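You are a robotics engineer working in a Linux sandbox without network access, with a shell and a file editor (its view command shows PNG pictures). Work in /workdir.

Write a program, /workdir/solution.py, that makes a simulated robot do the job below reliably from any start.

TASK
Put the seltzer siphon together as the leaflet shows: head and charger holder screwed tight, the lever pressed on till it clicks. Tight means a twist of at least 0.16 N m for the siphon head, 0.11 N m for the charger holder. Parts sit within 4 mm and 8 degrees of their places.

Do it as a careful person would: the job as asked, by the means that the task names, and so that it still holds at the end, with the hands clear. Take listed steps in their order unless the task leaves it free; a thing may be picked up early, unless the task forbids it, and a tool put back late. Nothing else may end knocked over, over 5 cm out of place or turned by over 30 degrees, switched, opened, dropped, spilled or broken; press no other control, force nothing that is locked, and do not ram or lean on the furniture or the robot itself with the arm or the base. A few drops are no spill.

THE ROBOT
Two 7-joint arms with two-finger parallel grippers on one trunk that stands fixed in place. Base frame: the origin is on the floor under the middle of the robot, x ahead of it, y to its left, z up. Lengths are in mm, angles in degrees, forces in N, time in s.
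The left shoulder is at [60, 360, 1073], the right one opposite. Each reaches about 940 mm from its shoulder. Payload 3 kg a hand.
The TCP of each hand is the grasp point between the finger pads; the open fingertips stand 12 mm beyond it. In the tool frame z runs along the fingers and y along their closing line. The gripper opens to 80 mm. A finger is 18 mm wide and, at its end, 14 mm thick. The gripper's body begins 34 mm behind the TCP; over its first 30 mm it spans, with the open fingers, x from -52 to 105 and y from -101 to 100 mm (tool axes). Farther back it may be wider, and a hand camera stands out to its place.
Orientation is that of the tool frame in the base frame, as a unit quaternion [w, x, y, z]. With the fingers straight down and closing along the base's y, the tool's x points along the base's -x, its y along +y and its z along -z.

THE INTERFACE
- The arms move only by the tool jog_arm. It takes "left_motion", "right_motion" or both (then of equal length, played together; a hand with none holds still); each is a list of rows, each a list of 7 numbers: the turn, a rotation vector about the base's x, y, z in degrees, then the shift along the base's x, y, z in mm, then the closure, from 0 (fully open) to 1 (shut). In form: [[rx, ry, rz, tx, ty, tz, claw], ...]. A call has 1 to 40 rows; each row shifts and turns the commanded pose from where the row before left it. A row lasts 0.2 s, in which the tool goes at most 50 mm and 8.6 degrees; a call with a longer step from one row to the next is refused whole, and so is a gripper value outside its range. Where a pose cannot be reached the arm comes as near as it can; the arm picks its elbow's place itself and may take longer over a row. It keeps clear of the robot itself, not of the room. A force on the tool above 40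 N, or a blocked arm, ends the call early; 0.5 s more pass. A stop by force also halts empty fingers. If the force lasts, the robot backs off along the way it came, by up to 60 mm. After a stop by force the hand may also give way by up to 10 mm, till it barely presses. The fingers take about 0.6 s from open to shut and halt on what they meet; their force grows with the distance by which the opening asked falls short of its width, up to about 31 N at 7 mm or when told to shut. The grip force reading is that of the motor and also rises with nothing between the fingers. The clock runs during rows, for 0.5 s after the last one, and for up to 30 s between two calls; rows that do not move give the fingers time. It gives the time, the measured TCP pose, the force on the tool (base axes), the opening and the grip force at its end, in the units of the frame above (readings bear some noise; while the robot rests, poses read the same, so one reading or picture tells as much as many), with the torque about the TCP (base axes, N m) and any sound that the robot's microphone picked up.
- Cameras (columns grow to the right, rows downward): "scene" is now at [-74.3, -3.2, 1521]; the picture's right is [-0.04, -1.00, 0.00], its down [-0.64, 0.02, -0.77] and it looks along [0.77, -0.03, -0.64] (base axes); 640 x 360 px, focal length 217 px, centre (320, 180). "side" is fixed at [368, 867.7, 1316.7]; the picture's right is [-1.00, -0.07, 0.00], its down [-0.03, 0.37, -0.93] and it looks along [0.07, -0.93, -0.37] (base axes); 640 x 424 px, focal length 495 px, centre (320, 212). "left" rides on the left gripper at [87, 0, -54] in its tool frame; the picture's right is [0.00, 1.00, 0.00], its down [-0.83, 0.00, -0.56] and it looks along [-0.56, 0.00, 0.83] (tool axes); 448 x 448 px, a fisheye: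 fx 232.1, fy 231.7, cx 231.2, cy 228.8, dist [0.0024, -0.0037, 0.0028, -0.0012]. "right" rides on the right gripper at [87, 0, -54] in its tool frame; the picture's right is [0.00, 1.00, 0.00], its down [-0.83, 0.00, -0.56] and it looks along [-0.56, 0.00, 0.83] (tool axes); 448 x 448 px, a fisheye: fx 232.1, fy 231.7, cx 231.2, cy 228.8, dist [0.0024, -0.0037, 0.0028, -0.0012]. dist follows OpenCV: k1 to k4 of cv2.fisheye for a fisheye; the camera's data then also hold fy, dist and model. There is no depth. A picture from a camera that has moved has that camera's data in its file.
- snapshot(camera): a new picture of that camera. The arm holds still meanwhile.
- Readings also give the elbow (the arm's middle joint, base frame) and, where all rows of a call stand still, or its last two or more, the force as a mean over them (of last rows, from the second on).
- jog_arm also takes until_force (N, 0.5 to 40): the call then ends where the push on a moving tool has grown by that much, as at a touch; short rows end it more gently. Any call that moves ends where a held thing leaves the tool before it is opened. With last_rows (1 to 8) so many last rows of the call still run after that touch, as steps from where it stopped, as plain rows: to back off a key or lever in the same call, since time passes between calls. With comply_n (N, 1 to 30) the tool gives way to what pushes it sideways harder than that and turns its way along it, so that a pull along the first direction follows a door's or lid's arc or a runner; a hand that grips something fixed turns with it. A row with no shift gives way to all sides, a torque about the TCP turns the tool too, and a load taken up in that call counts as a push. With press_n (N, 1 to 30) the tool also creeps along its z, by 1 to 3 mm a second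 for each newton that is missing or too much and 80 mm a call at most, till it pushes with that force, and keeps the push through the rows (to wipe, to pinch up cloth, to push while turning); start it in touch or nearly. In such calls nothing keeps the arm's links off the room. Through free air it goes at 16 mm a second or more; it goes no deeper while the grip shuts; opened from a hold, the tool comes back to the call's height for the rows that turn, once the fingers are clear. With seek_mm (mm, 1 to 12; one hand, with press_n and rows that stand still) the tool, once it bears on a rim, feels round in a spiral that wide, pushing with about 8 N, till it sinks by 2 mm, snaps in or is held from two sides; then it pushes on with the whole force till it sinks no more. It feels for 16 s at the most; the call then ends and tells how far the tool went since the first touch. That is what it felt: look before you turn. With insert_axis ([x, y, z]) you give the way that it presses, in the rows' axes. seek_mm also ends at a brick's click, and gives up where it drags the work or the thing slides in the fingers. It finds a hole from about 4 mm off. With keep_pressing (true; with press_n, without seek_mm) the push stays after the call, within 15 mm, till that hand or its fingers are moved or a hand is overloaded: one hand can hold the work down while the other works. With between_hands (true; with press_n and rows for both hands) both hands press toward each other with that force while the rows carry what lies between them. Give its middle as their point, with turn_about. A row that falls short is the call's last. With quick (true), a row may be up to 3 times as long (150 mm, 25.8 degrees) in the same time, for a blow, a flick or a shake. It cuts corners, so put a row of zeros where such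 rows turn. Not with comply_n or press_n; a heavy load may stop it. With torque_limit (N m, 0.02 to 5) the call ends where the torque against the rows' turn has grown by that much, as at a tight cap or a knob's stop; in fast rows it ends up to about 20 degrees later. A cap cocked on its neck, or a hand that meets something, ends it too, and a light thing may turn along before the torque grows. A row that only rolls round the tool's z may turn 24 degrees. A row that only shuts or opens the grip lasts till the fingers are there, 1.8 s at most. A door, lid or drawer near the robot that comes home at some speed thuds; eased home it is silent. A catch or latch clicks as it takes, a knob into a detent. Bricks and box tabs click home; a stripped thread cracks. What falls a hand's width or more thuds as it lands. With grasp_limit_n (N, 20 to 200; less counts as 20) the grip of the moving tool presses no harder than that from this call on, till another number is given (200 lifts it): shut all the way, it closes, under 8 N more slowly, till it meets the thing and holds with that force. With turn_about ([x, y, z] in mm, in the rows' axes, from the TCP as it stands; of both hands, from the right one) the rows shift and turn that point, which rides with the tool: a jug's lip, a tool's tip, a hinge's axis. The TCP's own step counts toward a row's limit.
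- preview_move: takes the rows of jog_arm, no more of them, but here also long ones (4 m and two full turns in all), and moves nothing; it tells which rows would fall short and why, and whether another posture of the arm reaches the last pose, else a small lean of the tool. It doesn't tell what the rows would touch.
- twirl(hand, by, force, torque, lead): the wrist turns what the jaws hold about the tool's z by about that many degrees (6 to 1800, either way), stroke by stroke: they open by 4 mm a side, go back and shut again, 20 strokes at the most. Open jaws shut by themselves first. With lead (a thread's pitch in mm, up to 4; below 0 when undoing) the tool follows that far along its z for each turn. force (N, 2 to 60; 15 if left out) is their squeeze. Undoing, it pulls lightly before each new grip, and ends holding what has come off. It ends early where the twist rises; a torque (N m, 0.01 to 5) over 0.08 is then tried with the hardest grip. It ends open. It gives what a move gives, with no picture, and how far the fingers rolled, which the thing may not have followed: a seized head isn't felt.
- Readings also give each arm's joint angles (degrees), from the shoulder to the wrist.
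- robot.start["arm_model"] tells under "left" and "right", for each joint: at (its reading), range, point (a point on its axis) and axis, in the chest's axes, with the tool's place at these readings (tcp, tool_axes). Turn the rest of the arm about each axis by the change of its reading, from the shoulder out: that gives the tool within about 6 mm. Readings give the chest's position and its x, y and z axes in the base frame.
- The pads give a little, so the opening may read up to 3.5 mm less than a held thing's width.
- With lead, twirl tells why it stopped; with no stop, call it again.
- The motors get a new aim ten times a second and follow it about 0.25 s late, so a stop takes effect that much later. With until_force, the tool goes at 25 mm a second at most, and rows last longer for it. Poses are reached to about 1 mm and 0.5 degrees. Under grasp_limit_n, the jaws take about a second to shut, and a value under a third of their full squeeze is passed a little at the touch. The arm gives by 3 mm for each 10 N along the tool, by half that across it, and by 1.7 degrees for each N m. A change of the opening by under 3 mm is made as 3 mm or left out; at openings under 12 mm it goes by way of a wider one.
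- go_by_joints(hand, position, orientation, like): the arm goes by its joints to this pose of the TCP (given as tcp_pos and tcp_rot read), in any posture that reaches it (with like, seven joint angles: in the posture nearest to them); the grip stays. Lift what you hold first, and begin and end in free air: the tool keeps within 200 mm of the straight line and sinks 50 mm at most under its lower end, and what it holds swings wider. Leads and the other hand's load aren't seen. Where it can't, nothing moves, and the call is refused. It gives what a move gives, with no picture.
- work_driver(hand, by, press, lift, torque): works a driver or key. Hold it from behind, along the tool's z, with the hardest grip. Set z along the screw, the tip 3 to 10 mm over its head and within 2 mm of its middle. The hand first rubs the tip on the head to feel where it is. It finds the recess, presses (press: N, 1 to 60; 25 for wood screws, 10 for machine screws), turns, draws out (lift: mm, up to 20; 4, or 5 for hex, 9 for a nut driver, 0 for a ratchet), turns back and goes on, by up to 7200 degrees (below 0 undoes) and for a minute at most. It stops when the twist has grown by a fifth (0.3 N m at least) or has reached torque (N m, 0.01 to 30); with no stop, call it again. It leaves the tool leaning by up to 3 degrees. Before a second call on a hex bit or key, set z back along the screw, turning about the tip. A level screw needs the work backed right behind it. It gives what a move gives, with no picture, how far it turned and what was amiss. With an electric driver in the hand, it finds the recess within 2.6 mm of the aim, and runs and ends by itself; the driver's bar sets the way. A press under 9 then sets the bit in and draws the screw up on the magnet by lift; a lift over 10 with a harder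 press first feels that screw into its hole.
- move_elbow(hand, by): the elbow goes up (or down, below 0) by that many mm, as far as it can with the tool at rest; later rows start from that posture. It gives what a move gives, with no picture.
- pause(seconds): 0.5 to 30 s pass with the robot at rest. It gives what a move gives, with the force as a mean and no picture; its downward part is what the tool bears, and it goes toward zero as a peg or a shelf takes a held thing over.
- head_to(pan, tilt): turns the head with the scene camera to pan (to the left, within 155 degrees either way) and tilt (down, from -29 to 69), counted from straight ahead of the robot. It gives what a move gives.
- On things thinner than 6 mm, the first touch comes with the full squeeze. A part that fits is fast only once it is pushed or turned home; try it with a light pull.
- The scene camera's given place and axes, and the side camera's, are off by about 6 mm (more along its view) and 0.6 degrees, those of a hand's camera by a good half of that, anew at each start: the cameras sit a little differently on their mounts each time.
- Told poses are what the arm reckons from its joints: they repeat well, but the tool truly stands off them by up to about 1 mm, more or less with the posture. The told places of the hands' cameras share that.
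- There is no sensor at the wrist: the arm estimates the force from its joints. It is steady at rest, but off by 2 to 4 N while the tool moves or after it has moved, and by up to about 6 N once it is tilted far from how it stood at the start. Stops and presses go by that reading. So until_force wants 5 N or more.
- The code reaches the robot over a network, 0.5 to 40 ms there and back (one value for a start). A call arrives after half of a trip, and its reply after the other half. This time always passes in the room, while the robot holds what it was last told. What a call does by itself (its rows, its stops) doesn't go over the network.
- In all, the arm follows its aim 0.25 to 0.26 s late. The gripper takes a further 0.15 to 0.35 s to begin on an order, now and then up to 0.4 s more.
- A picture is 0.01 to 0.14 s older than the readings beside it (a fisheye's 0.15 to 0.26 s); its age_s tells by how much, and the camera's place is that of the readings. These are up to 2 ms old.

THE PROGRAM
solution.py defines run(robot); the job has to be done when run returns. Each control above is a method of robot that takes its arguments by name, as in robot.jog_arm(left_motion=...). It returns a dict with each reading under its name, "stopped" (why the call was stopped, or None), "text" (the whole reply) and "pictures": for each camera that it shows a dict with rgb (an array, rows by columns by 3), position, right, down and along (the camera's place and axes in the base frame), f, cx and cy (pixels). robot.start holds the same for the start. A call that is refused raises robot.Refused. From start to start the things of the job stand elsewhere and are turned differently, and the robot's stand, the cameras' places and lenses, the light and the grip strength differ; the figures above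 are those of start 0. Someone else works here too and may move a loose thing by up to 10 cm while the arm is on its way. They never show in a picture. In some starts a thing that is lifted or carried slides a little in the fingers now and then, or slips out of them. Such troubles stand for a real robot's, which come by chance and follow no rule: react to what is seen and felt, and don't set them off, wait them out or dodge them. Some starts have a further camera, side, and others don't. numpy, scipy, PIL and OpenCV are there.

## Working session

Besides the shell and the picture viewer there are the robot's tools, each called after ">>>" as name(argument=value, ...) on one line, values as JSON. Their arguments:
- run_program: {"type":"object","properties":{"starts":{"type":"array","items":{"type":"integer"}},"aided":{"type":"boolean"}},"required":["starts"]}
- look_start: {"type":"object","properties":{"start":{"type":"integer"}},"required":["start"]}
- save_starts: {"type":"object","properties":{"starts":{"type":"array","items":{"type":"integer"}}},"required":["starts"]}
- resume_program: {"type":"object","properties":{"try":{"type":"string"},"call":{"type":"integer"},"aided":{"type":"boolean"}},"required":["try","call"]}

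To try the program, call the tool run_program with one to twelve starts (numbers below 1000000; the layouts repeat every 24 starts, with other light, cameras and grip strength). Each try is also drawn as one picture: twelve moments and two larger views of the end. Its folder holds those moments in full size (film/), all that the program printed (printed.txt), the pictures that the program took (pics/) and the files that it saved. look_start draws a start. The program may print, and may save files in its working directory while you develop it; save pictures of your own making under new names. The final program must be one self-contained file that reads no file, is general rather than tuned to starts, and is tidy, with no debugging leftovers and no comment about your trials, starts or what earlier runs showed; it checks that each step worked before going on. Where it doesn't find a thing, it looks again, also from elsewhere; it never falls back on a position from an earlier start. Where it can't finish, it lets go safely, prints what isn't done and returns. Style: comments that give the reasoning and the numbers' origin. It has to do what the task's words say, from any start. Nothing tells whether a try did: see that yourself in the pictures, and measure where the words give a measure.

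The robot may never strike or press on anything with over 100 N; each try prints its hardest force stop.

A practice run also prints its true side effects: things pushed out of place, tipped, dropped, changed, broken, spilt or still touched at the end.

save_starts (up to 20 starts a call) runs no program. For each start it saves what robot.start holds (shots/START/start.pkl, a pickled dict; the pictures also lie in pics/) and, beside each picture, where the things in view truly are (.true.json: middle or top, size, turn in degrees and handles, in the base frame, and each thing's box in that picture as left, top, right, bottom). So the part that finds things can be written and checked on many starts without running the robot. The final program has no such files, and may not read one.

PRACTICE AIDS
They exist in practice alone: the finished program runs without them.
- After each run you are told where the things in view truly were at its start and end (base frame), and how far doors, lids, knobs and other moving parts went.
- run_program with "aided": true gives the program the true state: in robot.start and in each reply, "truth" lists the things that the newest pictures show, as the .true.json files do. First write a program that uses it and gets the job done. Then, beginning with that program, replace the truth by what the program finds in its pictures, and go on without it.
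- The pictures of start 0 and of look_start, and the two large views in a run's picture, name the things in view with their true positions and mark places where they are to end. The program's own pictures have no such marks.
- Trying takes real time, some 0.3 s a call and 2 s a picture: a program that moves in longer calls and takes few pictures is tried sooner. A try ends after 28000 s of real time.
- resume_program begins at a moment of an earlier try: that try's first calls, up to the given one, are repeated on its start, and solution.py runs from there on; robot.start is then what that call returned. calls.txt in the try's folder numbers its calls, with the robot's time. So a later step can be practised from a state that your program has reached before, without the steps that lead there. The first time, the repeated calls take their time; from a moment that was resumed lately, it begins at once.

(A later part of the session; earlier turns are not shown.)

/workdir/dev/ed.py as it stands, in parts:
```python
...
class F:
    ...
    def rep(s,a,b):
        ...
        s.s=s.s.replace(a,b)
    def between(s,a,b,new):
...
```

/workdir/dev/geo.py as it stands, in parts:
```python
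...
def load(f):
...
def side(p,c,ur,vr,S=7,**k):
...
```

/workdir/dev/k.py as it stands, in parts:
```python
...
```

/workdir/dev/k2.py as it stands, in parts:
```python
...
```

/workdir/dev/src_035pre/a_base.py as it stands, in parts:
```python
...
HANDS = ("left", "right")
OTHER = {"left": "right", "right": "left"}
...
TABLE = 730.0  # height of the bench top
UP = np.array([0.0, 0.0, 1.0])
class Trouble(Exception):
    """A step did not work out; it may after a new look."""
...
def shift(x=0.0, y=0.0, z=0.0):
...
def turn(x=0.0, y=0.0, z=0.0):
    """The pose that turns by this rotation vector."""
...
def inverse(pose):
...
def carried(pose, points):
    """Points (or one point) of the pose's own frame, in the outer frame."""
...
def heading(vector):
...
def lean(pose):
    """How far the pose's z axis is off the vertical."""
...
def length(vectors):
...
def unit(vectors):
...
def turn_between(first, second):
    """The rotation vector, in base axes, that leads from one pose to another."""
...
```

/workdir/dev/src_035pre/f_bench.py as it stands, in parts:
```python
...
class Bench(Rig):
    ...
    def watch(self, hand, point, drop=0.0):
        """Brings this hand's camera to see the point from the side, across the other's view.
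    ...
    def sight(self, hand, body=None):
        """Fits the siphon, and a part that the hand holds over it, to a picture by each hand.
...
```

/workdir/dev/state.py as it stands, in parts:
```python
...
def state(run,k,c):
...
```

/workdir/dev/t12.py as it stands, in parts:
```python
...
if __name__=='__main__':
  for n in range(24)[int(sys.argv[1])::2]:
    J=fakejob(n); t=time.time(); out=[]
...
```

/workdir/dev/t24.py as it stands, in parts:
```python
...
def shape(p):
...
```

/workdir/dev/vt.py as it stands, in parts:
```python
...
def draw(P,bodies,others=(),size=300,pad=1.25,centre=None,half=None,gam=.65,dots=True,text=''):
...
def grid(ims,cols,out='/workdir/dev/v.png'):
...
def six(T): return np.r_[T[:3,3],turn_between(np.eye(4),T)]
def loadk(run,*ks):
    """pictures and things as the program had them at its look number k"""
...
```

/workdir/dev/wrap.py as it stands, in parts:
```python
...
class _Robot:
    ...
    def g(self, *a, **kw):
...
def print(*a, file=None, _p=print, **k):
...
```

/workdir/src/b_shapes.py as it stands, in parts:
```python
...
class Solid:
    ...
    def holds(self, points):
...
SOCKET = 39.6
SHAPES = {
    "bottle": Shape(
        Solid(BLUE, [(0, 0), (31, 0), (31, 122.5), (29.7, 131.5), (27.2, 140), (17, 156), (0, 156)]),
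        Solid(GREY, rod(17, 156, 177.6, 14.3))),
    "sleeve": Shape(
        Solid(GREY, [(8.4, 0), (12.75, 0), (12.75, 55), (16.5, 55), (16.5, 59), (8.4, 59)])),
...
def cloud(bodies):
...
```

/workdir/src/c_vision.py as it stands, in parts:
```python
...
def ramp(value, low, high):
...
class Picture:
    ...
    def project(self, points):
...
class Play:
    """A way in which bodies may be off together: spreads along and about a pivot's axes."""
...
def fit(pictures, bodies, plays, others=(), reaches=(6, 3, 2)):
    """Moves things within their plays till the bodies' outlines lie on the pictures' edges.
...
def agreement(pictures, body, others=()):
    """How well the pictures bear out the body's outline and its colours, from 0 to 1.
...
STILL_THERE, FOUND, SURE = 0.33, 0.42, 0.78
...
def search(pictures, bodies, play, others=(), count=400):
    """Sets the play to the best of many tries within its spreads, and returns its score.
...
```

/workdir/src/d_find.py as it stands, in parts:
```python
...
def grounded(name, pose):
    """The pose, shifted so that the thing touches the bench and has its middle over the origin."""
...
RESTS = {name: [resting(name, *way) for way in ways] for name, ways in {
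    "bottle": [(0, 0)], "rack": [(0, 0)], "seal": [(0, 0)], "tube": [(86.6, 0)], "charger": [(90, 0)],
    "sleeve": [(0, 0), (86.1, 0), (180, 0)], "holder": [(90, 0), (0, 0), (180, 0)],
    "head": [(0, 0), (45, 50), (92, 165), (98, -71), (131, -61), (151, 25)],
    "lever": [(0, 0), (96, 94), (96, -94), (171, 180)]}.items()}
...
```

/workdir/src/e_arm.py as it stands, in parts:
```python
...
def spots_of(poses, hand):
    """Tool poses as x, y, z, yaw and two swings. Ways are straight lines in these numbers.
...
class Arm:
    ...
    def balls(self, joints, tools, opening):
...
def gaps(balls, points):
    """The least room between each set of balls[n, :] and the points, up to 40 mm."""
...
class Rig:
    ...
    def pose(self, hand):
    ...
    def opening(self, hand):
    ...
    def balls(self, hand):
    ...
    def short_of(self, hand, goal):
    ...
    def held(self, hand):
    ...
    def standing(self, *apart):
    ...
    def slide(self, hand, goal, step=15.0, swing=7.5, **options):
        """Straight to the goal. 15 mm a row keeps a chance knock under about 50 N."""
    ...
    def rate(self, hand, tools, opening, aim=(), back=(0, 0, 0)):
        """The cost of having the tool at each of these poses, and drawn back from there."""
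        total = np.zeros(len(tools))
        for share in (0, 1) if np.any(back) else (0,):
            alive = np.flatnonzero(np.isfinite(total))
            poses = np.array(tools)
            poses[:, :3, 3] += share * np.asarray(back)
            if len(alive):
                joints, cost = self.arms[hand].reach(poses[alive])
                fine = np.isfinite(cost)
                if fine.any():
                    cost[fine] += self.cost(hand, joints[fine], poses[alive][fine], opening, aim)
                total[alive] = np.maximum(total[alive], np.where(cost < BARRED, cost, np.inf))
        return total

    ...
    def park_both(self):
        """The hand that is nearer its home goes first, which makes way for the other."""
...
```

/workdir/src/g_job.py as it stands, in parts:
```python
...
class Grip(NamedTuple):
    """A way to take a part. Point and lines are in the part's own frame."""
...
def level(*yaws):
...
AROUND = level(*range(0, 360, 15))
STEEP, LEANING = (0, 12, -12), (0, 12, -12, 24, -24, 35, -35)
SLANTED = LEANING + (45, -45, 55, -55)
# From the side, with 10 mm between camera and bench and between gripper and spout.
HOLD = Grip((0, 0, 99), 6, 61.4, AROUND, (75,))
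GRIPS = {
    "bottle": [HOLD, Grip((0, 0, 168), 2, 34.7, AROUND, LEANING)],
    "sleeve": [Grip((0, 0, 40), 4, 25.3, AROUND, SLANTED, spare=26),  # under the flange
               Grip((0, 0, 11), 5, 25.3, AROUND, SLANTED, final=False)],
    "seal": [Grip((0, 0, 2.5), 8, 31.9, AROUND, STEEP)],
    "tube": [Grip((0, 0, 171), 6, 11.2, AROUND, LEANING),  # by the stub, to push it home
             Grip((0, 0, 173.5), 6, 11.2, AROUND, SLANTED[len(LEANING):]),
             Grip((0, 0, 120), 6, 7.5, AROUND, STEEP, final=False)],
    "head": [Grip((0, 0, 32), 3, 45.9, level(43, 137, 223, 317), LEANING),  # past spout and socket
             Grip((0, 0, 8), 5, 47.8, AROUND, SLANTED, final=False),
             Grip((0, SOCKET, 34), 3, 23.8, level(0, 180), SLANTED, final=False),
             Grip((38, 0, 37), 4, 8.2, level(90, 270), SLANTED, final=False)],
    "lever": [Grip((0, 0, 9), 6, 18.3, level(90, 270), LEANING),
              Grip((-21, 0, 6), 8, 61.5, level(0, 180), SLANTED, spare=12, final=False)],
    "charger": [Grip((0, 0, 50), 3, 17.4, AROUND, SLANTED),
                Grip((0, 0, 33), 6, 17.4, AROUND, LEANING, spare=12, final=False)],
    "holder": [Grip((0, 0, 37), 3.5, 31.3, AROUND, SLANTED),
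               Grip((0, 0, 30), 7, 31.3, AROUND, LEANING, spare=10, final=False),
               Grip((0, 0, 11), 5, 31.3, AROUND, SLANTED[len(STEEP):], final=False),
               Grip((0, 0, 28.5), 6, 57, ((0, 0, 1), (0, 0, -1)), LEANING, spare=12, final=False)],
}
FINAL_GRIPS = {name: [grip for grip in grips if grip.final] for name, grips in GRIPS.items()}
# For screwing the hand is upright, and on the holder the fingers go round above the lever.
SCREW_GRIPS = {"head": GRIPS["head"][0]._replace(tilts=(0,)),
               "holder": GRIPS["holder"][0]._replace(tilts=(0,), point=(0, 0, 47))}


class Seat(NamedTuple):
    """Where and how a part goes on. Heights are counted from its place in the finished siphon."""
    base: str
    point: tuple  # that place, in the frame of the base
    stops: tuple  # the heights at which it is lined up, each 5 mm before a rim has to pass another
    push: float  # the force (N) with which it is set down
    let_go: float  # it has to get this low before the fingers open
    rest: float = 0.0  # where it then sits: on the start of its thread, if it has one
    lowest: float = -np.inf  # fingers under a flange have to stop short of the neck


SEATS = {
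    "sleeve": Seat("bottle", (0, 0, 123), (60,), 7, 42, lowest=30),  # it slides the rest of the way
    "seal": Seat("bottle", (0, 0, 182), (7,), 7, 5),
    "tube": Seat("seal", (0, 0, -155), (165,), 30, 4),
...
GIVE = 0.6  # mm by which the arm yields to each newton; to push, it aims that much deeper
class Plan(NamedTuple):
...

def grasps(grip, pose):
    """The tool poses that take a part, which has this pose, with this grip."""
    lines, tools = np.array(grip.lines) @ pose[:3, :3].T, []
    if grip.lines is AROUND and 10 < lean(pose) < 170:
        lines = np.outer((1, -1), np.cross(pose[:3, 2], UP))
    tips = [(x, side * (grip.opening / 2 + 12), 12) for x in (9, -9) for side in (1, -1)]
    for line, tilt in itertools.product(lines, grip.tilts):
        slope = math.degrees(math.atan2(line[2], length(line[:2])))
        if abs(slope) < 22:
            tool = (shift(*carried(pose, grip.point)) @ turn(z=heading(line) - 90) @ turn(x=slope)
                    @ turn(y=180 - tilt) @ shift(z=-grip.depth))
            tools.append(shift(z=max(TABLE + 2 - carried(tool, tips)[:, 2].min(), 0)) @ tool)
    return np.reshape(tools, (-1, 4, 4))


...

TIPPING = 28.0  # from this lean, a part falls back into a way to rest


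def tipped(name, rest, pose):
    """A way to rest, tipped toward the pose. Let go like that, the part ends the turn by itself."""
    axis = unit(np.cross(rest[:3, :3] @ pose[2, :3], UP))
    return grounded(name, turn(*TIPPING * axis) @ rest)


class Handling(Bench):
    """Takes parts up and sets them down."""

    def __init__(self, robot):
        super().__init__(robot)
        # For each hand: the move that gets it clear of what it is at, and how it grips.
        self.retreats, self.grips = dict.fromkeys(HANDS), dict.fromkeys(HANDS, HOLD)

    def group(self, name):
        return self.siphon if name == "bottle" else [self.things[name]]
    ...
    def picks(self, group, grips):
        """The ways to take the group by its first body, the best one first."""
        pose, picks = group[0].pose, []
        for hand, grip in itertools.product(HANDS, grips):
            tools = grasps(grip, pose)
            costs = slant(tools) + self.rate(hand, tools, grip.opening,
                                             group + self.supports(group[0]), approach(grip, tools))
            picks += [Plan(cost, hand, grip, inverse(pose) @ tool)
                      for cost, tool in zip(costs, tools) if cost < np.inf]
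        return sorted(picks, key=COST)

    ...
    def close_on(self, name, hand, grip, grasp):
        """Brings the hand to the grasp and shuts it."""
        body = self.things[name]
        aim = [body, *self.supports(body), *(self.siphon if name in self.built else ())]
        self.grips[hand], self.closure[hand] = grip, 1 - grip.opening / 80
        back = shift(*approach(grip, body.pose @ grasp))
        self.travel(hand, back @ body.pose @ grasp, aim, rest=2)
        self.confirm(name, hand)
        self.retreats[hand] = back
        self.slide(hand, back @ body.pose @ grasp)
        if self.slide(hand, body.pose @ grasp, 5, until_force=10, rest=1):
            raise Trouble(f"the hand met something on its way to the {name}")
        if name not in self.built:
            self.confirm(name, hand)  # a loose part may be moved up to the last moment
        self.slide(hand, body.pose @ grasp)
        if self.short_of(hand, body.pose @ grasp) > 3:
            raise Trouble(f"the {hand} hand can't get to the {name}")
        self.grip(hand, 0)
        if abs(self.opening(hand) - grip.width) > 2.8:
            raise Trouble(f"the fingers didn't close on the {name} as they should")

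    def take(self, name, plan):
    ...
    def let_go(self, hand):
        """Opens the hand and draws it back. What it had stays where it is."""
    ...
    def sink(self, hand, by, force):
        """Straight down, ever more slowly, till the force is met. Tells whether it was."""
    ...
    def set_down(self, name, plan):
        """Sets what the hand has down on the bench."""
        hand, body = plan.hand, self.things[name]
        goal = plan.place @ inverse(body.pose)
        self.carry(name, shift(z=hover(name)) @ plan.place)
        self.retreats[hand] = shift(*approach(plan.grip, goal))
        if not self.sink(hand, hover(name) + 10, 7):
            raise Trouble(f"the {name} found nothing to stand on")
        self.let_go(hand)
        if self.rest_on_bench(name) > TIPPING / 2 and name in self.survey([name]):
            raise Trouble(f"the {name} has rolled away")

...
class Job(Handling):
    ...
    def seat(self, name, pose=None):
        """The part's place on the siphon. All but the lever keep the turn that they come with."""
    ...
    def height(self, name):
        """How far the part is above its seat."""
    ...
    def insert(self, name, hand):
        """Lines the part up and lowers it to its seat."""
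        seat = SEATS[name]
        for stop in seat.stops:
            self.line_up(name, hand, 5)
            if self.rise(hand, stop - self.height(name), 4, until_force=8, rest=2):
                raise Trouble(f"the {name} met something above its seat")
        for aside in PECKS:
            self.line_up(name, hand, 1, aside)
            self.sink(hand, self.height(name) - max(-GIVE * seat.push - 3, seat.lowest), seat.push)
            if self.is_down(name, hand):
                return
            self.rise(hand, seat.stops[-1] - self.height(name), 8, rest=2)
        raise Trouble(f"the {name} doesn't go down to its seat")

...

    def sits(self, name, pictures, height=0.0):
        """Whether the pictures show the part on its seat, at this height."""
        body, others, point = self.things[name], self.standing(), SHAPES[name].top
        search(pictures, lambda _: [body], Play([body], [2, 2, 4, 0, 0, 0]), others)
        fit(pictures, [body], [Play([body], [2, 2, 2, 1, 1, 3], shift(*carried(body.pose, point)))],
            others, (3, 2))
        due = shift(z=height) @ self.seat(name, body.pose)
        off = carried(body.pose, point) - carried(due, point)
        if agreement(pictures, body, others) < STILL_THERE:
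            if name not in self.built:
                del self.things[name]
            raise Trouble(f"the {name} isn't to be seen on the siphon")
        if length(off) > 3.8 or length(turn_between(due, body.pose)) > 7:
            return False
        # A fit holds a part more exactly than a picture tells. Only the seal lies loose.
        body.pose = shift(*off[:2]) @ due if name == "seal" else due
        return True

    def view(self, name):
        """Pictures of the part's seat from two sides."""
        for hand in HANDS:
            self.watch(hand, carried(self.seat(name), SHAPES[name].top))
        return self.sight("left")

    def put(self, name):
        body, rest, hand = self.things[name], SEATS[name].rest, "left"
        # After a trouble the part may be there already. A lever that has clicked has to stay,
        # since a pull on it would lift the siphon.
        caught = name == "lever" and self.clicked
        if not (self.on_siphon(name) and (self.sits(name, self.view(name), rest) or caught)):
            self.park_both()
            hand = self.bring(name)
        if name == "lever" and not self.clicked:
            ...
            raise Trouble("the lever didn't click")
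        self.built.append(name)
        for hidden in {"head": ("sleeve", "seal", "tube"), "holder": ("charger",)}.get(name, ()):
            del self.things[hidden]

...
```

```bash
cd /workdir/dev; python3 - <<'EOF'
from vt import *
for k in (18,19,20,29,30,31,32,33,34,35,46,47,48):
    d=pickle.load(open('/workdir/runs/035_start117/k%03d.pkl'%k,'rb')); print(k,d['now']['time'],*[(n,d['truth'][n]['centre'],d['truth'][n]['yaw'],d['truth'][n]['tilt']) for n in ('bottle','sleeve','seal') if n in d['truth']])
ims=[]
for k in (19,20,32,33):
    pics,B,d=loadk('035_start117',k)
    for P in pics: ims.append(draw(P,[B['seal']],size=300,centre=P.project(B['bottle'].pose[:3,3]+(0,0,170)),half=70,dots=False,text=str(k)))
grid(ims,4)
EOF
grep -E "^(77|78|79|80) " ../runs/035_start117/reads.txt | sed 's/left_joint.*//' | cut -c1-260
```

```text
18 144.5 ('bottle', [714.0, -60.0, 819.0], -11.0, 0) ('sleeve', [714.0, -59.0, 882.0], -69.0, 0) ('seal', [716.0, -58.0, 942.0], -99.0, 0)
19 147.6 ('bottle', [714.0, -60.0, 819.0], -11.0, 0) ('sleeve', [714.0, -59.0, 882.0], -69.0, 0) ('seal', [714.0, -59.0, 921.0], -99.0, 0)
20 153.6 ('bottle', [714.0, -60.0, 819.0], -11.0, 0) ('sleeve', [714.0, -59.0, 882.0], -69.0, 0) ('seal', [709.0, -58.0, 914.0], -113.0, 0)
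29 208.6 ('bottle', [714.0, -60.0, 819.0], -11.0, 0) ('sleeve', [714.0, -59.0, 882.0], -69.0, 0) ('seal', [709.0, -58.0, 914.0], -113.0, 0)
30 218.2 ('bottle', [714.0, -60.0, 819.0], -11.0, 0) ('sleeve', [714.0, -59.0, 882.0], -69.0, 0) ('seal', [709.0, -58.0, 914.0], -113.0, 0)
31 222.3 ('bottle', [714.0, -60.0, 819.0], -11.0, 0) ('sleeve', [714.0, -59.0, 882.0], -69.0, 0) ('seal', [709.0, -58.0, 914.0], -113.0, 0)
32 230.6 ('bottle', [717.0, -61.0, 820.0], -11.0, 2) ('sleeve', [720.0, -62.0, 911.0], -73.0, 1) ('seal', [715.0, -60.0, 943.0], -117.0, 1)
33 233.5 ('bottle', [719.0, -61.0, 820.0], -11.0, 3) ('sleeve', [723.0, -64.0, 891.0], -73.0, 1) ('seal', [719.0, -62.0, 923.0], -117.0, 1)
34 234.5 ('bottle', [718.0, -61.0, 820.0], -11.0, 2) ('sleeve', [722.0, -62.0, 891.0], -73.0, 1) ('seal', [718.0, -60.0, 923.0], -117.0, 1)
35 240.9 ('bottle', [715.0, -60.0, 819.0], -11.0, 0) ('sleeve', [715.0, -60.0, 882.0], -73.0, 0) ('seal', [710.0, -57.0, 914.0], -116.0, 0)
46 309.6 ('bottle', [715.0, -60.0, 819.0], -11.0, 0) ('sleeve', [715.0, -60.0, 882.0], -73.0, 0) ('seal', [710.0, -57.0, 914.0], -116.0, 0)
47 318.5 ('bottle', [718.0, -62.0, 820.0], -11.0, 3) ('sleeve', [721.0, -64.0, 909.0], -75.0, 1) ('seal', [717.0, -62.0, 941.0], -118.0, 1)
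48 321.6 ('bottle', [719.0, -62.0, 820.0], -11.0, 3) ('sleeve', [723.0, -65.0, 892.0], -75.0, 2) ('seal', [720.0, -63.0, 924.0], -118.0, 2)
77 jog_arm time 148.6 left_tcp_pos [714.5, -59.1, 929.2] left_tcp_rot [-0.007, 0.661, 0.75, 0.008] left_contact_force [0.3, 1.8, -0.4] left_moment [-0.16, -0.07, 0.0] left_opening 31.2 left_grip_force 39.0 
78 jog_arm time 150.4 left_tcp_pos [714.7, -59.0, 924.9] left_tcp_rot [-0.007, 0.661, 0.75, 0.008] left_contact_force [0.8, 0.8, 1.4] left_moment [-0.09, -0.01, -0.02] left_opening 31.2 left_grip_force 38.6 
79 jog_arm time 151.9 left_tcp_pos [714.7, -59.0, 924.8] left_tcp_rot [-0.007, 0.661, 0.75, 0.008] left_contact_force [0.5, 0.5, 1.4] left_mean force [0.62, 0.63, 1.27] left_moment [-0.07, -0.04, -0.03] left_opening 54.2 left_grip_force 0.1 
80 jog_arm time 153.6 left_tcp_pos [714.6, -60.8, 974.7] left_tcp_rot [-0.007, 0.661, 0.75, 0.008] left_contact_force [0.7, 1.6, -2.0] left_moment [-0.09, 0.07, -0.05] left_opening 54.2 left_grip_force 0.0 
```

View /workdir/dev/v.png

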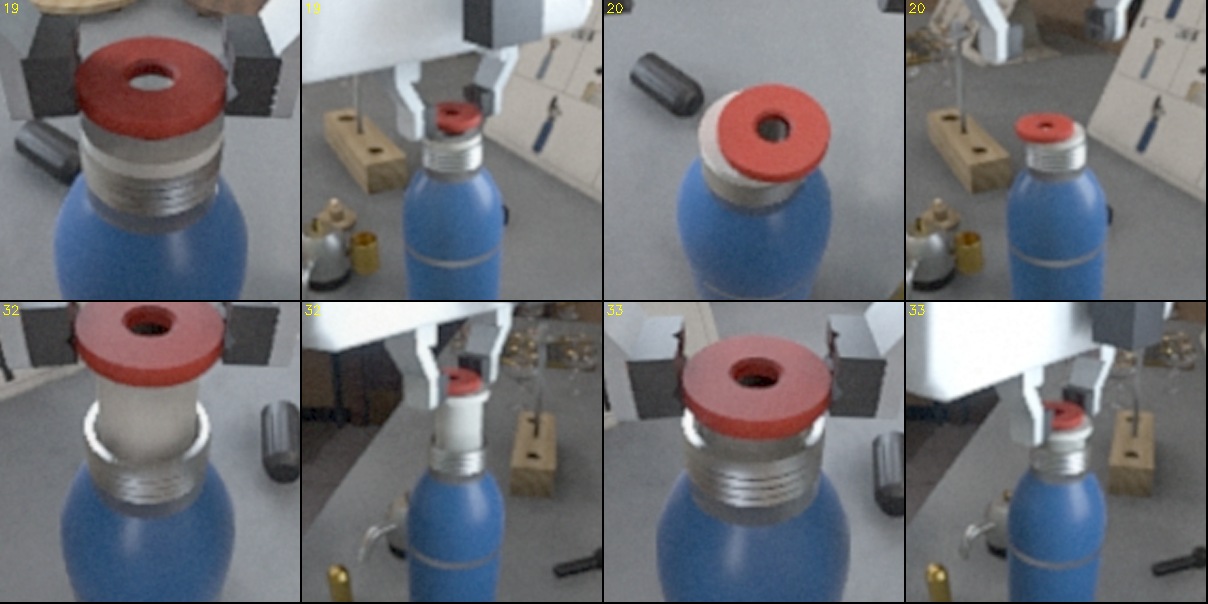

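```bash
cd /workdir/runs; awk '$1~/^c(2[3-7][0-9])$/' 035_start114/log.txt | sed 's/bottle err.*head/head/' | cut -c1-170; grep -E "^(24[01]) " 035_start114/reads.txt | sed 's/right_tcp.*//' | cut -c1-400; cd ../dev; python3 - <<'EOF'
from state import *
J=state('035s114',65,240); b=J.things['head']; print(b.middle,heading(b.pose[:3,2]),spots_of(J.pose('left'),'left'))
B=J.balls('left'); P=carried(b.pose,b.shape.points); d=KDTree(P).query(B[:,:3])[0]-B[:,3]; print(d.round(0)[:42]); print((B[:,2]-B[:,3]-TABLE).round(0))
print('tool in head frame',six(inverse(b.pose)@J.pose('left')))
for n,o in J.things.items(): print(n,gaps(B[None],cloud([o])))
EOF
python3 k2.py 035s114:65:head,raw 035s114:56:head,raw; grep -h "take holder" ../runs/0{29,34,35}*/log.txt -A2 | grep -A2 "op 5[5-8]" | grep -E "take|sank" | awk '{print $3,$(NF-1),$NF}' | tr '\n' ';'
```

```text
c236 t480 survey k64 missing [] edge 538.0 strangers 16604 head err[-1.5 -0.9 -0.3] dyaw 0.2 lean 151.0/151
c238 t509  confirm k65 l head err[-0.2 -0.7 -0.3] dyaw -1.1 lean 151.0/151 [0.68]
c241 t513  confirm k66 l head err[-1.1 -1.2 -0.3] dyaw -0.7 lean 151.0/151 [0.7]
c243 t516 take head left cost 13.3 at [ 565.1 -127.8  784.6 -166.9    0.3   44.9] op 47.2 37.0
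c246 t521    ! l stopped in row 11 (left hand): the force on the tool changed by as much as was asked; the commanded pose now l  F [-1.2, 0.7, 3.4] 
c246 t524  sank [np.float64(-129.3)] at [579.6 228.3 773.  -48.5 -19.4 -33.3] op 47.2
c269 t568 survey k74 missing [] edge 538.0 strangers 16662 head err[ 0.7  1.4 -0.3] dyaw -0.4 lean 151.0/151
c271 t605  confirm k75 r head err[ 1.   1.1 -0.3] dyaw -1.7 lean 151.0/151 [0.6]
c273 t606    ! r stopped in row 8 (right hand): the force on the tool changed by as much as was asked; the commanded pose now l  F [1.3, -0.8, 1.6] 
c273 t608 take head right cost 63.3 at [586.  164.8 797.  173.1  12.9  44.5] op 30.3 0.0
c273 t608 PRINT head: the hand met something on its way to the head
240 jog_arm time 512.6 left_tcp_pos [565.8, -126.8, 783.5] left_tcp_rot [-0.044, 0.918, 0.104, 0.381] left_contact_force [1.0, 1.1, -1.1] left_moment [0.07, 0.05, 0.22] left_opening 70.0 left_grip_force 0.1 left_joint angles [42.6, 48.0, 8.1, 95.6, -81.3, 44.3, -53.9] left_elbow [265.0, 155.1, 1224.0] 
[ 576.84 -128.42  748.09] -165.8411246788225 [[ 565.8  -126.8   783.5  -167.07   -0.1    45.09]]
[  6.   2.  10.  19.  25.  11.  11.  12.  19.  25.  52.  68.  39.  58.  28.  49.  19.  42.  13.  37.  11.  36.  13.  37.  19.  42.  28.  49.  39.  58.  52.  68.  30.
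  77.  65.  38.  70. 116. 166.  99.  99. 146.]
[ 45.  41.  48.  55.  61.  45.  41.  48.  55.  61.  70.  88.  70.  88.  70.  88.  70.  88.  70.  88.  70.  87.  70.  87.  70.  87.  70.  87.  70.  87.  70.  87.  50.
 141. 133.  84. 104. 136. 171.  83.  83. 178. 222. 266. 310. 354. 398. 442. 485. 152. 237. 195. 281. 239. 325. 283. 369.]
tool in head frame [ -2.57  -1.18   5.78 -16.25  72.88  22.68]
bottle [40.]
rack [40.]
seal [40.]
peg [40.]
tube [40.]
sleeve [40.]
holder [40.]
charger [40.]
lever [40.]
head [2.61]
take 57.0 24.5;sank op 56.9;take 30.3 25.1;take 56.7 44.0;sank op 56.7;take 30.4 43.8;take 56.8 38.3;sank op 56.6;take 30.6 38.9;take 57.0 28.8;sank op 57.0;take 30.5 28.7;take 56.8 44.6;sank op 48.8;
```

View /workdir/dev/v.png

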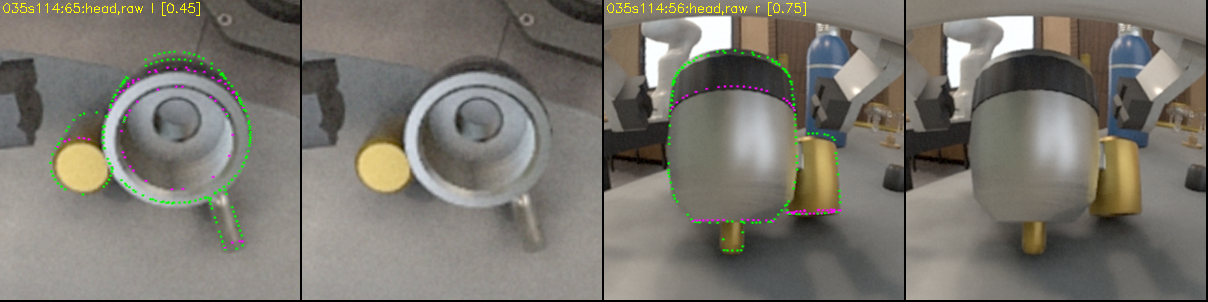

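```bash
cd /workdir/dev; python3 - <<'EOF'
from vt import *
from scipy.spatial import ConvexHull
for name in ('head','lever','sleeve','holder'):
    S=SHAPES[name]; g=np.mgrid[S.low[0]:S.high[0]:1.,S.low[1]:S.high[1]:1.,S.low[2]:S.high[2]:1.].reshape(3,-1).T
    ins=np.any([s.holds(g) for s in S.solids],0); com=g[ins].mean(0); print(name,com,S.points.mean(0))
    P=S.points[ConvexHull(S.points).vertices]-com
    def settle(up):
        for _ in range(400):
            foot=P[(P@up).argmin()]; up=unit(up+0.012*unit(foot-(foot@up)*up))
        return up
    R=RESTS[name]
    for a in R:
        out=[]
        for b in R:
            if lean(b)>=lean(a)-1: continue
            lim=0
            for t in range(2,60,2):
                axis=unit(np.cross(b[:3,:3]@a[2,:3],UP)); u=settle((turn(*t*axis)@b)[2,:3])
                if u@b[2,:3]<.99: break
                lim=t
            out.append('%.0f:%d'%(lean(b),lim))
        print(' from %.0f'%lean(a),'(self %.0f)'%np.degrees(np.arccos(np.clip(settle(a[2,:3])@a[2,:3],-1,1))),*out)
EOF
```

```text
head [ 1.27  2.21 28.68] [ 8.42  9.52 27.3 ]
 from 0 (self 0)
 from 45 (self 2) 0:36
 from 92 (self 0) 0:38 45:12
 from 98 (self 5) 0:40 45:12 92:52
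 from 131 (self 2) 0:40 45:46 92:58 98:30
 from 151 (self 0) 0:46 45:30 92:58 98:30 131:36
lever [-14.77   0.     6.81] [-4.59  0.    7.68]
 from 0 (self 2)
 from 96 (self 6) 0:46
 from 96 (self 6) 0:46
 from 171 (self 0) 0:58 96:32 96:32
sleeve [ 0.    0.   31.56] [-0.   -0.   32.46]
 from 0 (self 0)
 from 86 (self 0) 0:20
 from 180 (self 0) 0:58 86:58
holder [ 0.13  0.13 36.07] [-0.   -0.   31.29]
 from 90 (self 3) 0:22
 from 0 (self 0)
 from 180 (self 0) 90:58 0:58
```

```bash
cd /workdir/dev; cat > /tmp/e.py <<'EOF'
import sys; sys.path.insert(0,'/workdir/dev')
from ed import F
with F('src/e_arm.py') as f:
    f.rep("for share in (0, 1) if np.any(back) else (0,):","for share in (0, 1, 0.2, 0.5) if np.any(back) else (0,):")
with F('src/g_job.py') as f:
    f.between('''# From the side, with 10 mm''','''class Seat(''','''# From the side, with 10 mm between camera and bench and between gripper and spout.
HOLD = Grip((0, 0, 99), 6, 61.4, AROUND, (75,))
# Each part is taken as deeply as its seat allows, so that it can slide a little and still be held.
GRIPS = {
    "bottle": [HOLD, Grip((0, 0, 168), 2, 34.7, AROUND, LEANING)],
    "sleeve": [Grip((0, 0, 40), 4, 25.3, AROUND, SLANTED, spare=26),  # under the flange
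               Grip((0, 0, 11), 5, 25.3, AROUND, SLANTED, final=False)],
    "seal": [Grip((0, 0, 2.5), 1, 31.9, AROUND, STEEP)],
    # By the stub, to push it home. The corners of leaning fingers have to clear the flange.
    "tube": [Grip((0, 0, 171), 6, 11.2, AROUND, STEEP),
             Grip((0, 0, 174), 6, 11.2, AROUND, SLANTED[len(STEEP):]),
             Grip((0, 0, 120), 6, 7.5, AROUND, STEEP, final=False)],
    "head": [Grip((0, 0, 29.5), 3, 45.9, level(43, 137, 223, 317), LEANING),  # past spout and socket
             Grip((0, 0, 8), 5, 47.8, AROUND, SLANTED, final=False),
             Grip((0, SOCKET, 34), 3, 23.8, level(0, 180), SLANTED, final=False),
             Grip((38, 0, 37), 4, 8.2, level(90, 270), SLANTED, final=False)],
    "lever": [Grip((0, 0, 8), 6, 18.3, level(90, 270), LEANING),
              Grip((-21, 0, 6), 8, 61.5, level(0, 180), SLANTED, spare=12, final=False)],
    "charger": [Grip((0, 0, 44), 3, 17.4, AROUND, SLANTED),
                Grip((0, 0, 33), 6, 17.4, AROUND, LEANING, spare=12, final=False)],
    "holder": [Grip((0, 0, 37), 3.5, 31.3, AROUND, SLANTED),
               Grip((0, 0, 30), 7, 31.3, AROUND, LEANING, spare=10, final=False),
               Grip((0, 0, 11), 5, 31.3, AROUND, SLANTED, spare=12, final=False)],
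}
FINAL_GRIPS = {name: [grip for grip in grips if grip.final] for name, grips in GRIPS.items()}
# For screwing the hand is upright, and on the holder the fingers go round above the lever.
SCREW_GRIPS = {"head": GRIPS["head"][0]._replace(tilts=(0,), point=(0, 0, 32)),
               "holder": GRIPS["holder"][0]._replace(tilts=(0,), point=(0, 0, 47))}


''')
    f.rep("    lowest: float = -np.inf  # fingers under a flange have to stop short of the neck\n","    rim: float = -np.inf  # the fingertips stop at this height, short of a rim below them\n")
    f.rep("7, 42, lowest=30),  # it slides the rest of the way","7, 45, rim=59),  # it slides the rest of the way")
    f.rep('''Seat("bottle", (0, 0, 182), (7,), 7, 5),''','''Seat("bottle", (0, 0, 182), (20,), 7, 19, rim=1),''')
    f.rep('''    tips = [(x, side * (grip.opening / 2 + 12), 12) for x in (9, -9) for side in (1, -1)]
''','')
    f.rep("carried(tool, tips)[:, 2].min(), 0)","tip_height(tool, grip.opening), 0)")
    f.rep('''def grasps(grip, pose):''','''def tip_height(tool, opening):
    corners = [(x, side * (opening / 2 + 12), 12) for x in (9, -9) for side in (1, -1)]
    return carried(tool, corners)[:, 2].min()


def grasps(grip, pose):''')
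    f.rep('''            self.sink(hand, self.height(name) - max(-GIVE * seat.push - 3, seat.lowest), seat.push)
''','''            room = tip_height(self.pose(hand), self.opening(hand)) - self.seat(name)[2, 3] - seat.rim
            self.sink(hand, np.clip(room, 1, self.height(name) + GIVE * seat.push + 3), seat.push)
''')
    f.rep("TIPPING = 28.0  # from this lean, a part falls back into a way to rest","TIPPING = 20.0  # the models fall back into a way to rest from 30 degrees or more")
    f.rep('''        self.retreats, self.grips = dict.fromkeys(HANDS), dict.fromkeys(HANDS, HOLD)
''','''        self.retreats, self.grips = dict.fromkeys(HANDS), dict.fromkeys(HANDS, HOLD)
        self.mishaps = []  # the grips and tool poses of grasps that didn't work out
''')
    f.rep('''            picks += [Plan(''','''            for failed in (tool for its, tool in self.mishaps if its is grip and len(tools)):
                costs += (8 * ramp(length(turn_between(failed, tools)), 50, 0)
                          + 4 * (abs(tools[:, 2, 2] - failed[2, 2]) < 0.01))
            picks += [Plan(''')
    f.rep('''        self.retreats[hand] = back
        self.slide(hand, back @ body.pose @ grasp)
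        if self.slide(hand, body.pose @ grasp, 5, until_force=10, rest=1):
            raise Trouble(f"the hand met something on its way to the {name}")
''','''        self.retreats[hand] = back
        self.slide(hand, back @ body.pose @ grasp)

        def require(condition, trouble):
            if not condition:
                self.mishaps.append((grip, body.pose @ grasp))
                raise Trouble(trouble)

        require(not self.slide(hand, body.pose @ grasp, 5, until_force=10, rest=1),
                f"the hand met something on its way to the {name}")
''')
    f.rep('''        if self.short_of(hand, body.pose @ grasp) > 3:
            raise Trouble(f"the {hand} hand can't get to the {name}")
        self.grip(hand, 0)
        if abs(self.opening(hand) - grip.width) > 2.8:
            raise Trouble(f"the fingers didn't close on the {name} as they should")
''','''        require(self.short_of(hand, body.pose @ grasp) < 3, f"the hand can't get to the {name}")
        self.grip(hand, 0)
        require(abs(self.opening(hand) - grip.width) < 2.8,
                f"the fingers didn't close on the {name} as they should")
''')
    f.between('''    def sits(self''','''    def view(self''','''    def centre_seal(self):
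        """Squares the seal with the sleeve's flange, which is as wide, by closing on both."""
        for _ in range(3):
            off = (self.things["seal"].pose - self.seat("seal"))[:3, 3]
            if length(off) < 2:  # the play that it has in the head
                return
            way = heading(off) - heading(self.things["bottle"].pose[:3, 0])
            self.park_both()
            picks = self.picks(self.siphon, [Grip((0, 0, 184), 8, 33, level(way, way + 180), (0,), 40)])
            for _, hand, grip, grasp, _ in picks[:1]:
                self.close_on("bottle", hand, grip, grasp)
                self.let_go(hand)
                self.watch(OTHER[hand], self.seat("seal")[:3, 3])
                self.sits("seal", self.sight(hand))
        raise Trouble("the seal doesn't come to the middle")

    def sits(self, name, pictures, height=0.0):
        """Whether the pictures show the part on its seat, at this height.

        A fit holds a part more exactly than a picture tells, so it is then taken to be right
        there. Only the seal lies loose, and may be off to a side.
        """
        body, others, point = self.things[name], self.standing(), SHAPES[name].top
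        spread = [11, 11, 1] if name == "seal" else [2, 2, 4]
        search(pictures, lambda _: [body], Play([body], spread + [0, 0, 0]), others, 1500)
        fit(pictures, [body], [Play([body], [2, 2, 2, 1, 1, 3], shift(*carried(body.pose, point)))],
            others, (3, 2))
        if agreement(pictures, body, others) < STILL_THERE:
            if name not in self.built:
                del self.things[name]
            raise Trouble(f"the {name} isn't to be seen on the siphon")
        due = shift(z=height) @ self.seat(name, body.pose)
        if name == "seal":
            due[:2, 3] = body.pose[:2, 3]
        x, y, z = carried(body.pose, point) - carried(due, point)
        if math.hypot(x, y, max(z, 0)) > 3.8 or length(turn_between(due, body.pose)) > 7:
            return False
        body.pose = due
        return True

''')
    f.rep('''        self.built.append(name)
''','''        if name == "seal":
            self.centre_seal()
        self.built.append(name)
''')
EOF
python3 /tmp/e.py; timeout 280 ./par.sh t12.py | sed "s/hold\['[lr][0-9]*'\]//g" | sort -n;  timeout 280 ./par.sh t29.py | grep -v " 0 "
```

```text
0 13s [bottle r31/0->[650.  80.]] sle l2/24 sea r0/0 tub l0/12 hea r1/12  lev r1/0 cha l2/24 INF [holder r12/24->[ 670. -140.]] hol r6/35 
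1 7s [bottle r23/12->[607. 140.]] sle l2/24 sea r0/12 tub l0/12 hea r1/12  INF [lever r3/24->[ 586. -120.]] lev l0/0 cha r1/0 hol r8/24 
2 6s sle l2/24 sea l1/12 tub r1/24 hea r2/12  lev r3/24 cha r0/0 hol r6/35 
3 5s sle l2/24 sea r0/0 tub l1/12 hea r1/0  lev r1/0 cha r2/24 hol r6/45 
4 7s [bottle r19/0->[585. 140.]] sle l2/24 sea l0/12 tub l1/12 hea r1/12  lev r1/0 cha r0/0 hol r6/45 
5 5s [bottle r35/12->[750. -20.]] sle l2/24 sea l0/12 tub l1/12 hea r1/12  lev l5/12 cha r3/24 hol r6/35 
6 7s [bottle r31/12->[634. 180.]] sle l2/24 sea r0/12 tub l0/12 hea r2/24  lev l3/24 cha l0/0 hol r8/24 
7 18s [bottle l21/12->[ 620. -100.]] sle l2/24 sea l1/12 tub l0/12 hea r1/12  lev r2/0 cha l0/12 r84/12 [holder r6/12->[600. 160.]] hol l6/35 
8 15s [bottle r38/0->[649. 140.]] sle l3/12 sea r1/0 tub r1/12 hea r1/0  lev r0/0 cha l2/24 r48/0 [holder r7/0->[ 620. -100.]] hol r6/35 
9 7s [bottle l24/0->[613. 160.]] sle l2/24 sea r0/0 tub l1/24 hea r1/0  lev r4/0 cha l0/12 hol r6/45 
10 6s [bottle r28/0->[643. 100.]] sle l3/35 sea l2/12 tub l3/35 hea r1/0  lev r4/35 cha r1/12 hol r6/45 
11 7s [bottle r17/0->[649.   0.]] sle l2/12 sea l0/12 tub r1/12 hea r1/0  lev r0/0 cha r0/0 hol r6/35 
12 14s sle l2/24 sea l0/0 tub l1/12 hea r2/12  lev r1/12 cha l1/12 r23/12 [holder r7/12->[612.  92.]] hol l6/45 
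13 13s [bottle r26/0->[ 616. -120.]] sle l2/12 sea l0/0 tub l1/0 hea r2/12  lev l5/12 cha l0/0 r50/0 [holder r6/0->[616. 120.]] hol r6/35 
14 13s [bottle r27/0->[ 621. -160.]] sle l2/12 sea l0/0 tub l1/12 hea r1/12  lev r3/24 cha l1/24 l21/12 [holder l6/0->[601.  80.]] hol l6/35 
15 6s [bottle r25/0->[605.   0.]] sle l2/24 sea l0/12 tub l1/12 hea r1/0  lev r6/35 cha r2/24 hol l7/35 
16 6s [bottle r26/0->[725.  40.]] sle l2/12 sea l0/12 tub l0/0 hea r1/12  lev r2/0 cha l0/0 hol r6/45 
17 6s [bottle r24/12->[650. -60.]] sle l2/24 sea r1/12 tub r1/12 hea r1/12  lev r3/12 cha l1/12 hol r6/35 
18 12s [bottle l25/0->[650.  40.]] sle l2/24 sea l0/12 tub l1/12 hea r1/0  lev r0/0 cha r4/24 r87/12 [holder r7/12->[ 622. -140.]] hol r6/35 
19 23s [bottle l49/12->[595. 120.]] sle l2/24 sea r0/0 tub l0/12 hea r1/0  lev r1/12 cha r0/0 hol INF 
20 6s [bottle l20/0->[650.  60.]] sle l2/24 sea r1/12 tub l1/0 hea r2/12  lev r2/12 cha r1/0 hol r9/24 
21 6s [bottle l37/12->[708. -60.]] sle l2/12 sea l1/12 tub l1/12 hea l1/0  lev l4/24 cha l1/24 hol r11/24 
22 13s [bottle l23/12->[627. 100.]] sle l2/24 sea r0/0 tub l1/24 hea r1/0  lev r1/0 cha r0/0 r48/0 [holder r7/0->[ 599. -100.]] hol r6/35 
23 7s [bottle r37/12->[645. 180.]] sle l2/12 sea l0/12 tub l1/0 hea r1/12  lev l2/12 cha l0/12 hol r6/35 
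sleeve 180 28s r15/24 g1->106, r5/35 g0 put/51 | r16/35 g1->106, r5/35 g0 put/51 | l15/45 g1->86, l6/24 g0 put/62
tube 87 6s r6/35 g1 put/52 | r6/0 g0->87, l5/35 g1 put/52 | l9/0 g2->87, r5/35 g1 put/52
head 45 0s r2/24 g0 put/21 | r2/12 g0 put/33 | l11/24 g0 put/69
head 98 39s r52/12 g1->98, l8/48 g2->0, r1/0 g0 put/0 | l8/48 g2->0, l1/12 g0 put/12 | r53/19 g2->98, r11/39 g2->0, r1/0 g0 put/0
head 151 22s r14/35 g1->65, l2/12 g0 put/33 | r15/55 g1->65, r2/12 g0 put/33 | l20/26 g0->65, r2/12 g0 put/33
lever 96 40s r51/4 g1->96, r51/4 g1->96, r51/4 g1->96, INF | r51/4 g1->96, r51/4 g1->96, r51/4 g1->96, INF | l51/13 g1->96, r51/4 g1->96, r51/4 g1->96, INF
lever 171 41s r60/26 g1->116, l51/4 g1->96, l51/4 g1->96, INF | l58/55 g1->96, r51/4 g1->96, r51/4 g1->96, INF | r61/26 g1->116, r51/4 g1->96, r51/4 g1->96, INF
holder 90 29s r6/35 g0 put/55 | r8/24 g2->90, r6/35 g0 put/55 | INF
holder 180 30s r13/45 g2->90, r6/35 g0 put/55 | l16/35 g2->110, r6/35 g0 put/55 | r14/45 g2->90, l6/35 g0 put/55
sleeve 86 0s r7/35 g0 put/51 | r5/35 g0 put/51 | l7/24 g0 put/62
head 92 14s l7/47 g3->0, l1/12 g0 put/12 | r8/56 g3->0, r1/12 g0 put/12 | l13/28 g3->20, l1/0 g0 put/0
head 131 41s r25/49 g2->20, l1/0 g0 put/0 | l25/49 g2->20, l1/12 g0 put/12 | l56/0 g1->98, r11/39 g2->0, r1/0 g0 put/0
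lever 96 40s r52/13 g1->96, r51/4 g1->96, r51/4 g1->96, INF | r51/4 g1->96, r51/4 g1->96, l51/13 g1->96, INF | r52/13 g1->96, r51/4 g1->96, r51/4 g1->96, INF
charger 90 0s r9/35 g0 put/55 | r9/35 g0 put/55 | l10/24 g0 put/66
```

```bash
cd /workdir/dev; cat > /tmp/e.py <<'EOF'
import sys; sys.path.insert(0,'/workdir/dev')
from ed import F
with F('src/g_job.py') as f:
    f.rep('''               Grip((0, 0, 11), 5, 31.3, AROUND, SLANTED, spare=12, final=False)],
''','''               Grip((0, 0, 11), 5, 31.3, AROUND, SLANTED, spare=12, final=False),
               # End to end, and off the axis, since a finger would fit into the bore.
               *(Grip((0, y, 28.5), 3.5, 57, ((0, 0, 1), (0, 0, -1)), LEANING, spare=12, final=False)
                 for y in (9, -9))],
''')
    f.between("TIPPING = 20.0","class Handling",'''def tipped(name, rest, pose):
    """A way to rest, tipped toward the pose. Let go like that, the part ends the turn by itself.

    Head and lever right themselves from 36 degrees, and return to a side from 30.
    """
    axis = unit(np.cross(rest[:3, :3] @ pose[2, :3], UP))
    return grounded(name, turn(*(30 if lean(rest) < 1 else 20) * axis) @ rest)


''')
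    f.rep("> TIPPING / 2 and","> 10 and")
EOF
python3 /tmp/e.py; sed 's/range(24)\[int(sys.argv\[1\])::2\]/[[19,0,12],[8,7,15]][int(sys.argv[1])]/' t12.py > t12b.py; ./par.sh t12b.py | sed "s/hold\['[lr][0-9]*'\]//g" | sort -n;  timeout 280 ./par.sh t29.py lever holder| grep -v " 0 "; cd ..; python3 dev/build.py dev/wrap.py
```

```text
0 13s [bottle r31/0->[650.  80.]] sle l2/24 sea r0/0 tub l0/12 hea r1/12  lev r1/0 cha l2/24 INF [holder r12/24->[ 670. -140.]] hol r6/35 
7 21s [bottle l21/12->[ 620. -100.]] sle l2/24 sea l1/12 tub l0/12 hea r1/12  lev r2/0 cha l0/12 r84/12 [holder r6/12->[600. 160.]] hol l6/35 
8 13s [bottle r32/0->[649. -40.]] sle l2/24 sea r3/12 tub r0/12 hea r1/0  lev r2/24 cha l0/12 INF [holder r11/24->[649. 208.]] hol l8/24 
12 15s sle l2/24 sea l0/0 tub l1/12 hea r2/12  lev r1/12 cha l1/12 r23/12 [holder r7/12->[612.  92.]] hol l6/45 
15 7s [bottle r25/0->[605.   0.]] sle l2/24 sea l0/12 tub l1/12 hea r1/0  lev r6/35 cha r2/24 hol l7/35 
19 14s [bottle l23/12->[595. 120.]] sle l2/24 sea r0/0 tub l0/12 hea r1/0  lev r1/12 cha r0/0 INF [holder r7/12->[595. -72.]] hol r6/35 
lever 96 5s r10/24 g1->30, r0/0 g0 put/0 | r11/24 g1->30, l1/12 g0 put/12 | r11/24 g1->30, l0/0 g0 put/0
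holder 90 8s r6/0 g4->90, r6/35 g0 put/55 | r6/35 g0 put/55 | r6/35 g0 put/55
holder 180 32s r13/45 g2->90, l6/35 g0 put/55 | r13/45 g2->90, r6/35 g0 put/55 | r14/45 g2->90, l6/35 g0 put/55
lever 96 6s r10/24 g1->30, r0/0 g0 put/0 | r11/45 g1->30, l0/12 g0 put/12 | r12/24 g1->30, l2/12 g0 put/12
lever 171 25s l58/55 g1->96, r12/24 g1->30, r0/0 g0 put/0 | r58/55 g1->96, l13/24 g1->30, l1/12 g0 put/12 | l70/24 g0->171, l58/55 g1->96, l12/35 g1->30, l0/0 g0 put/0
```

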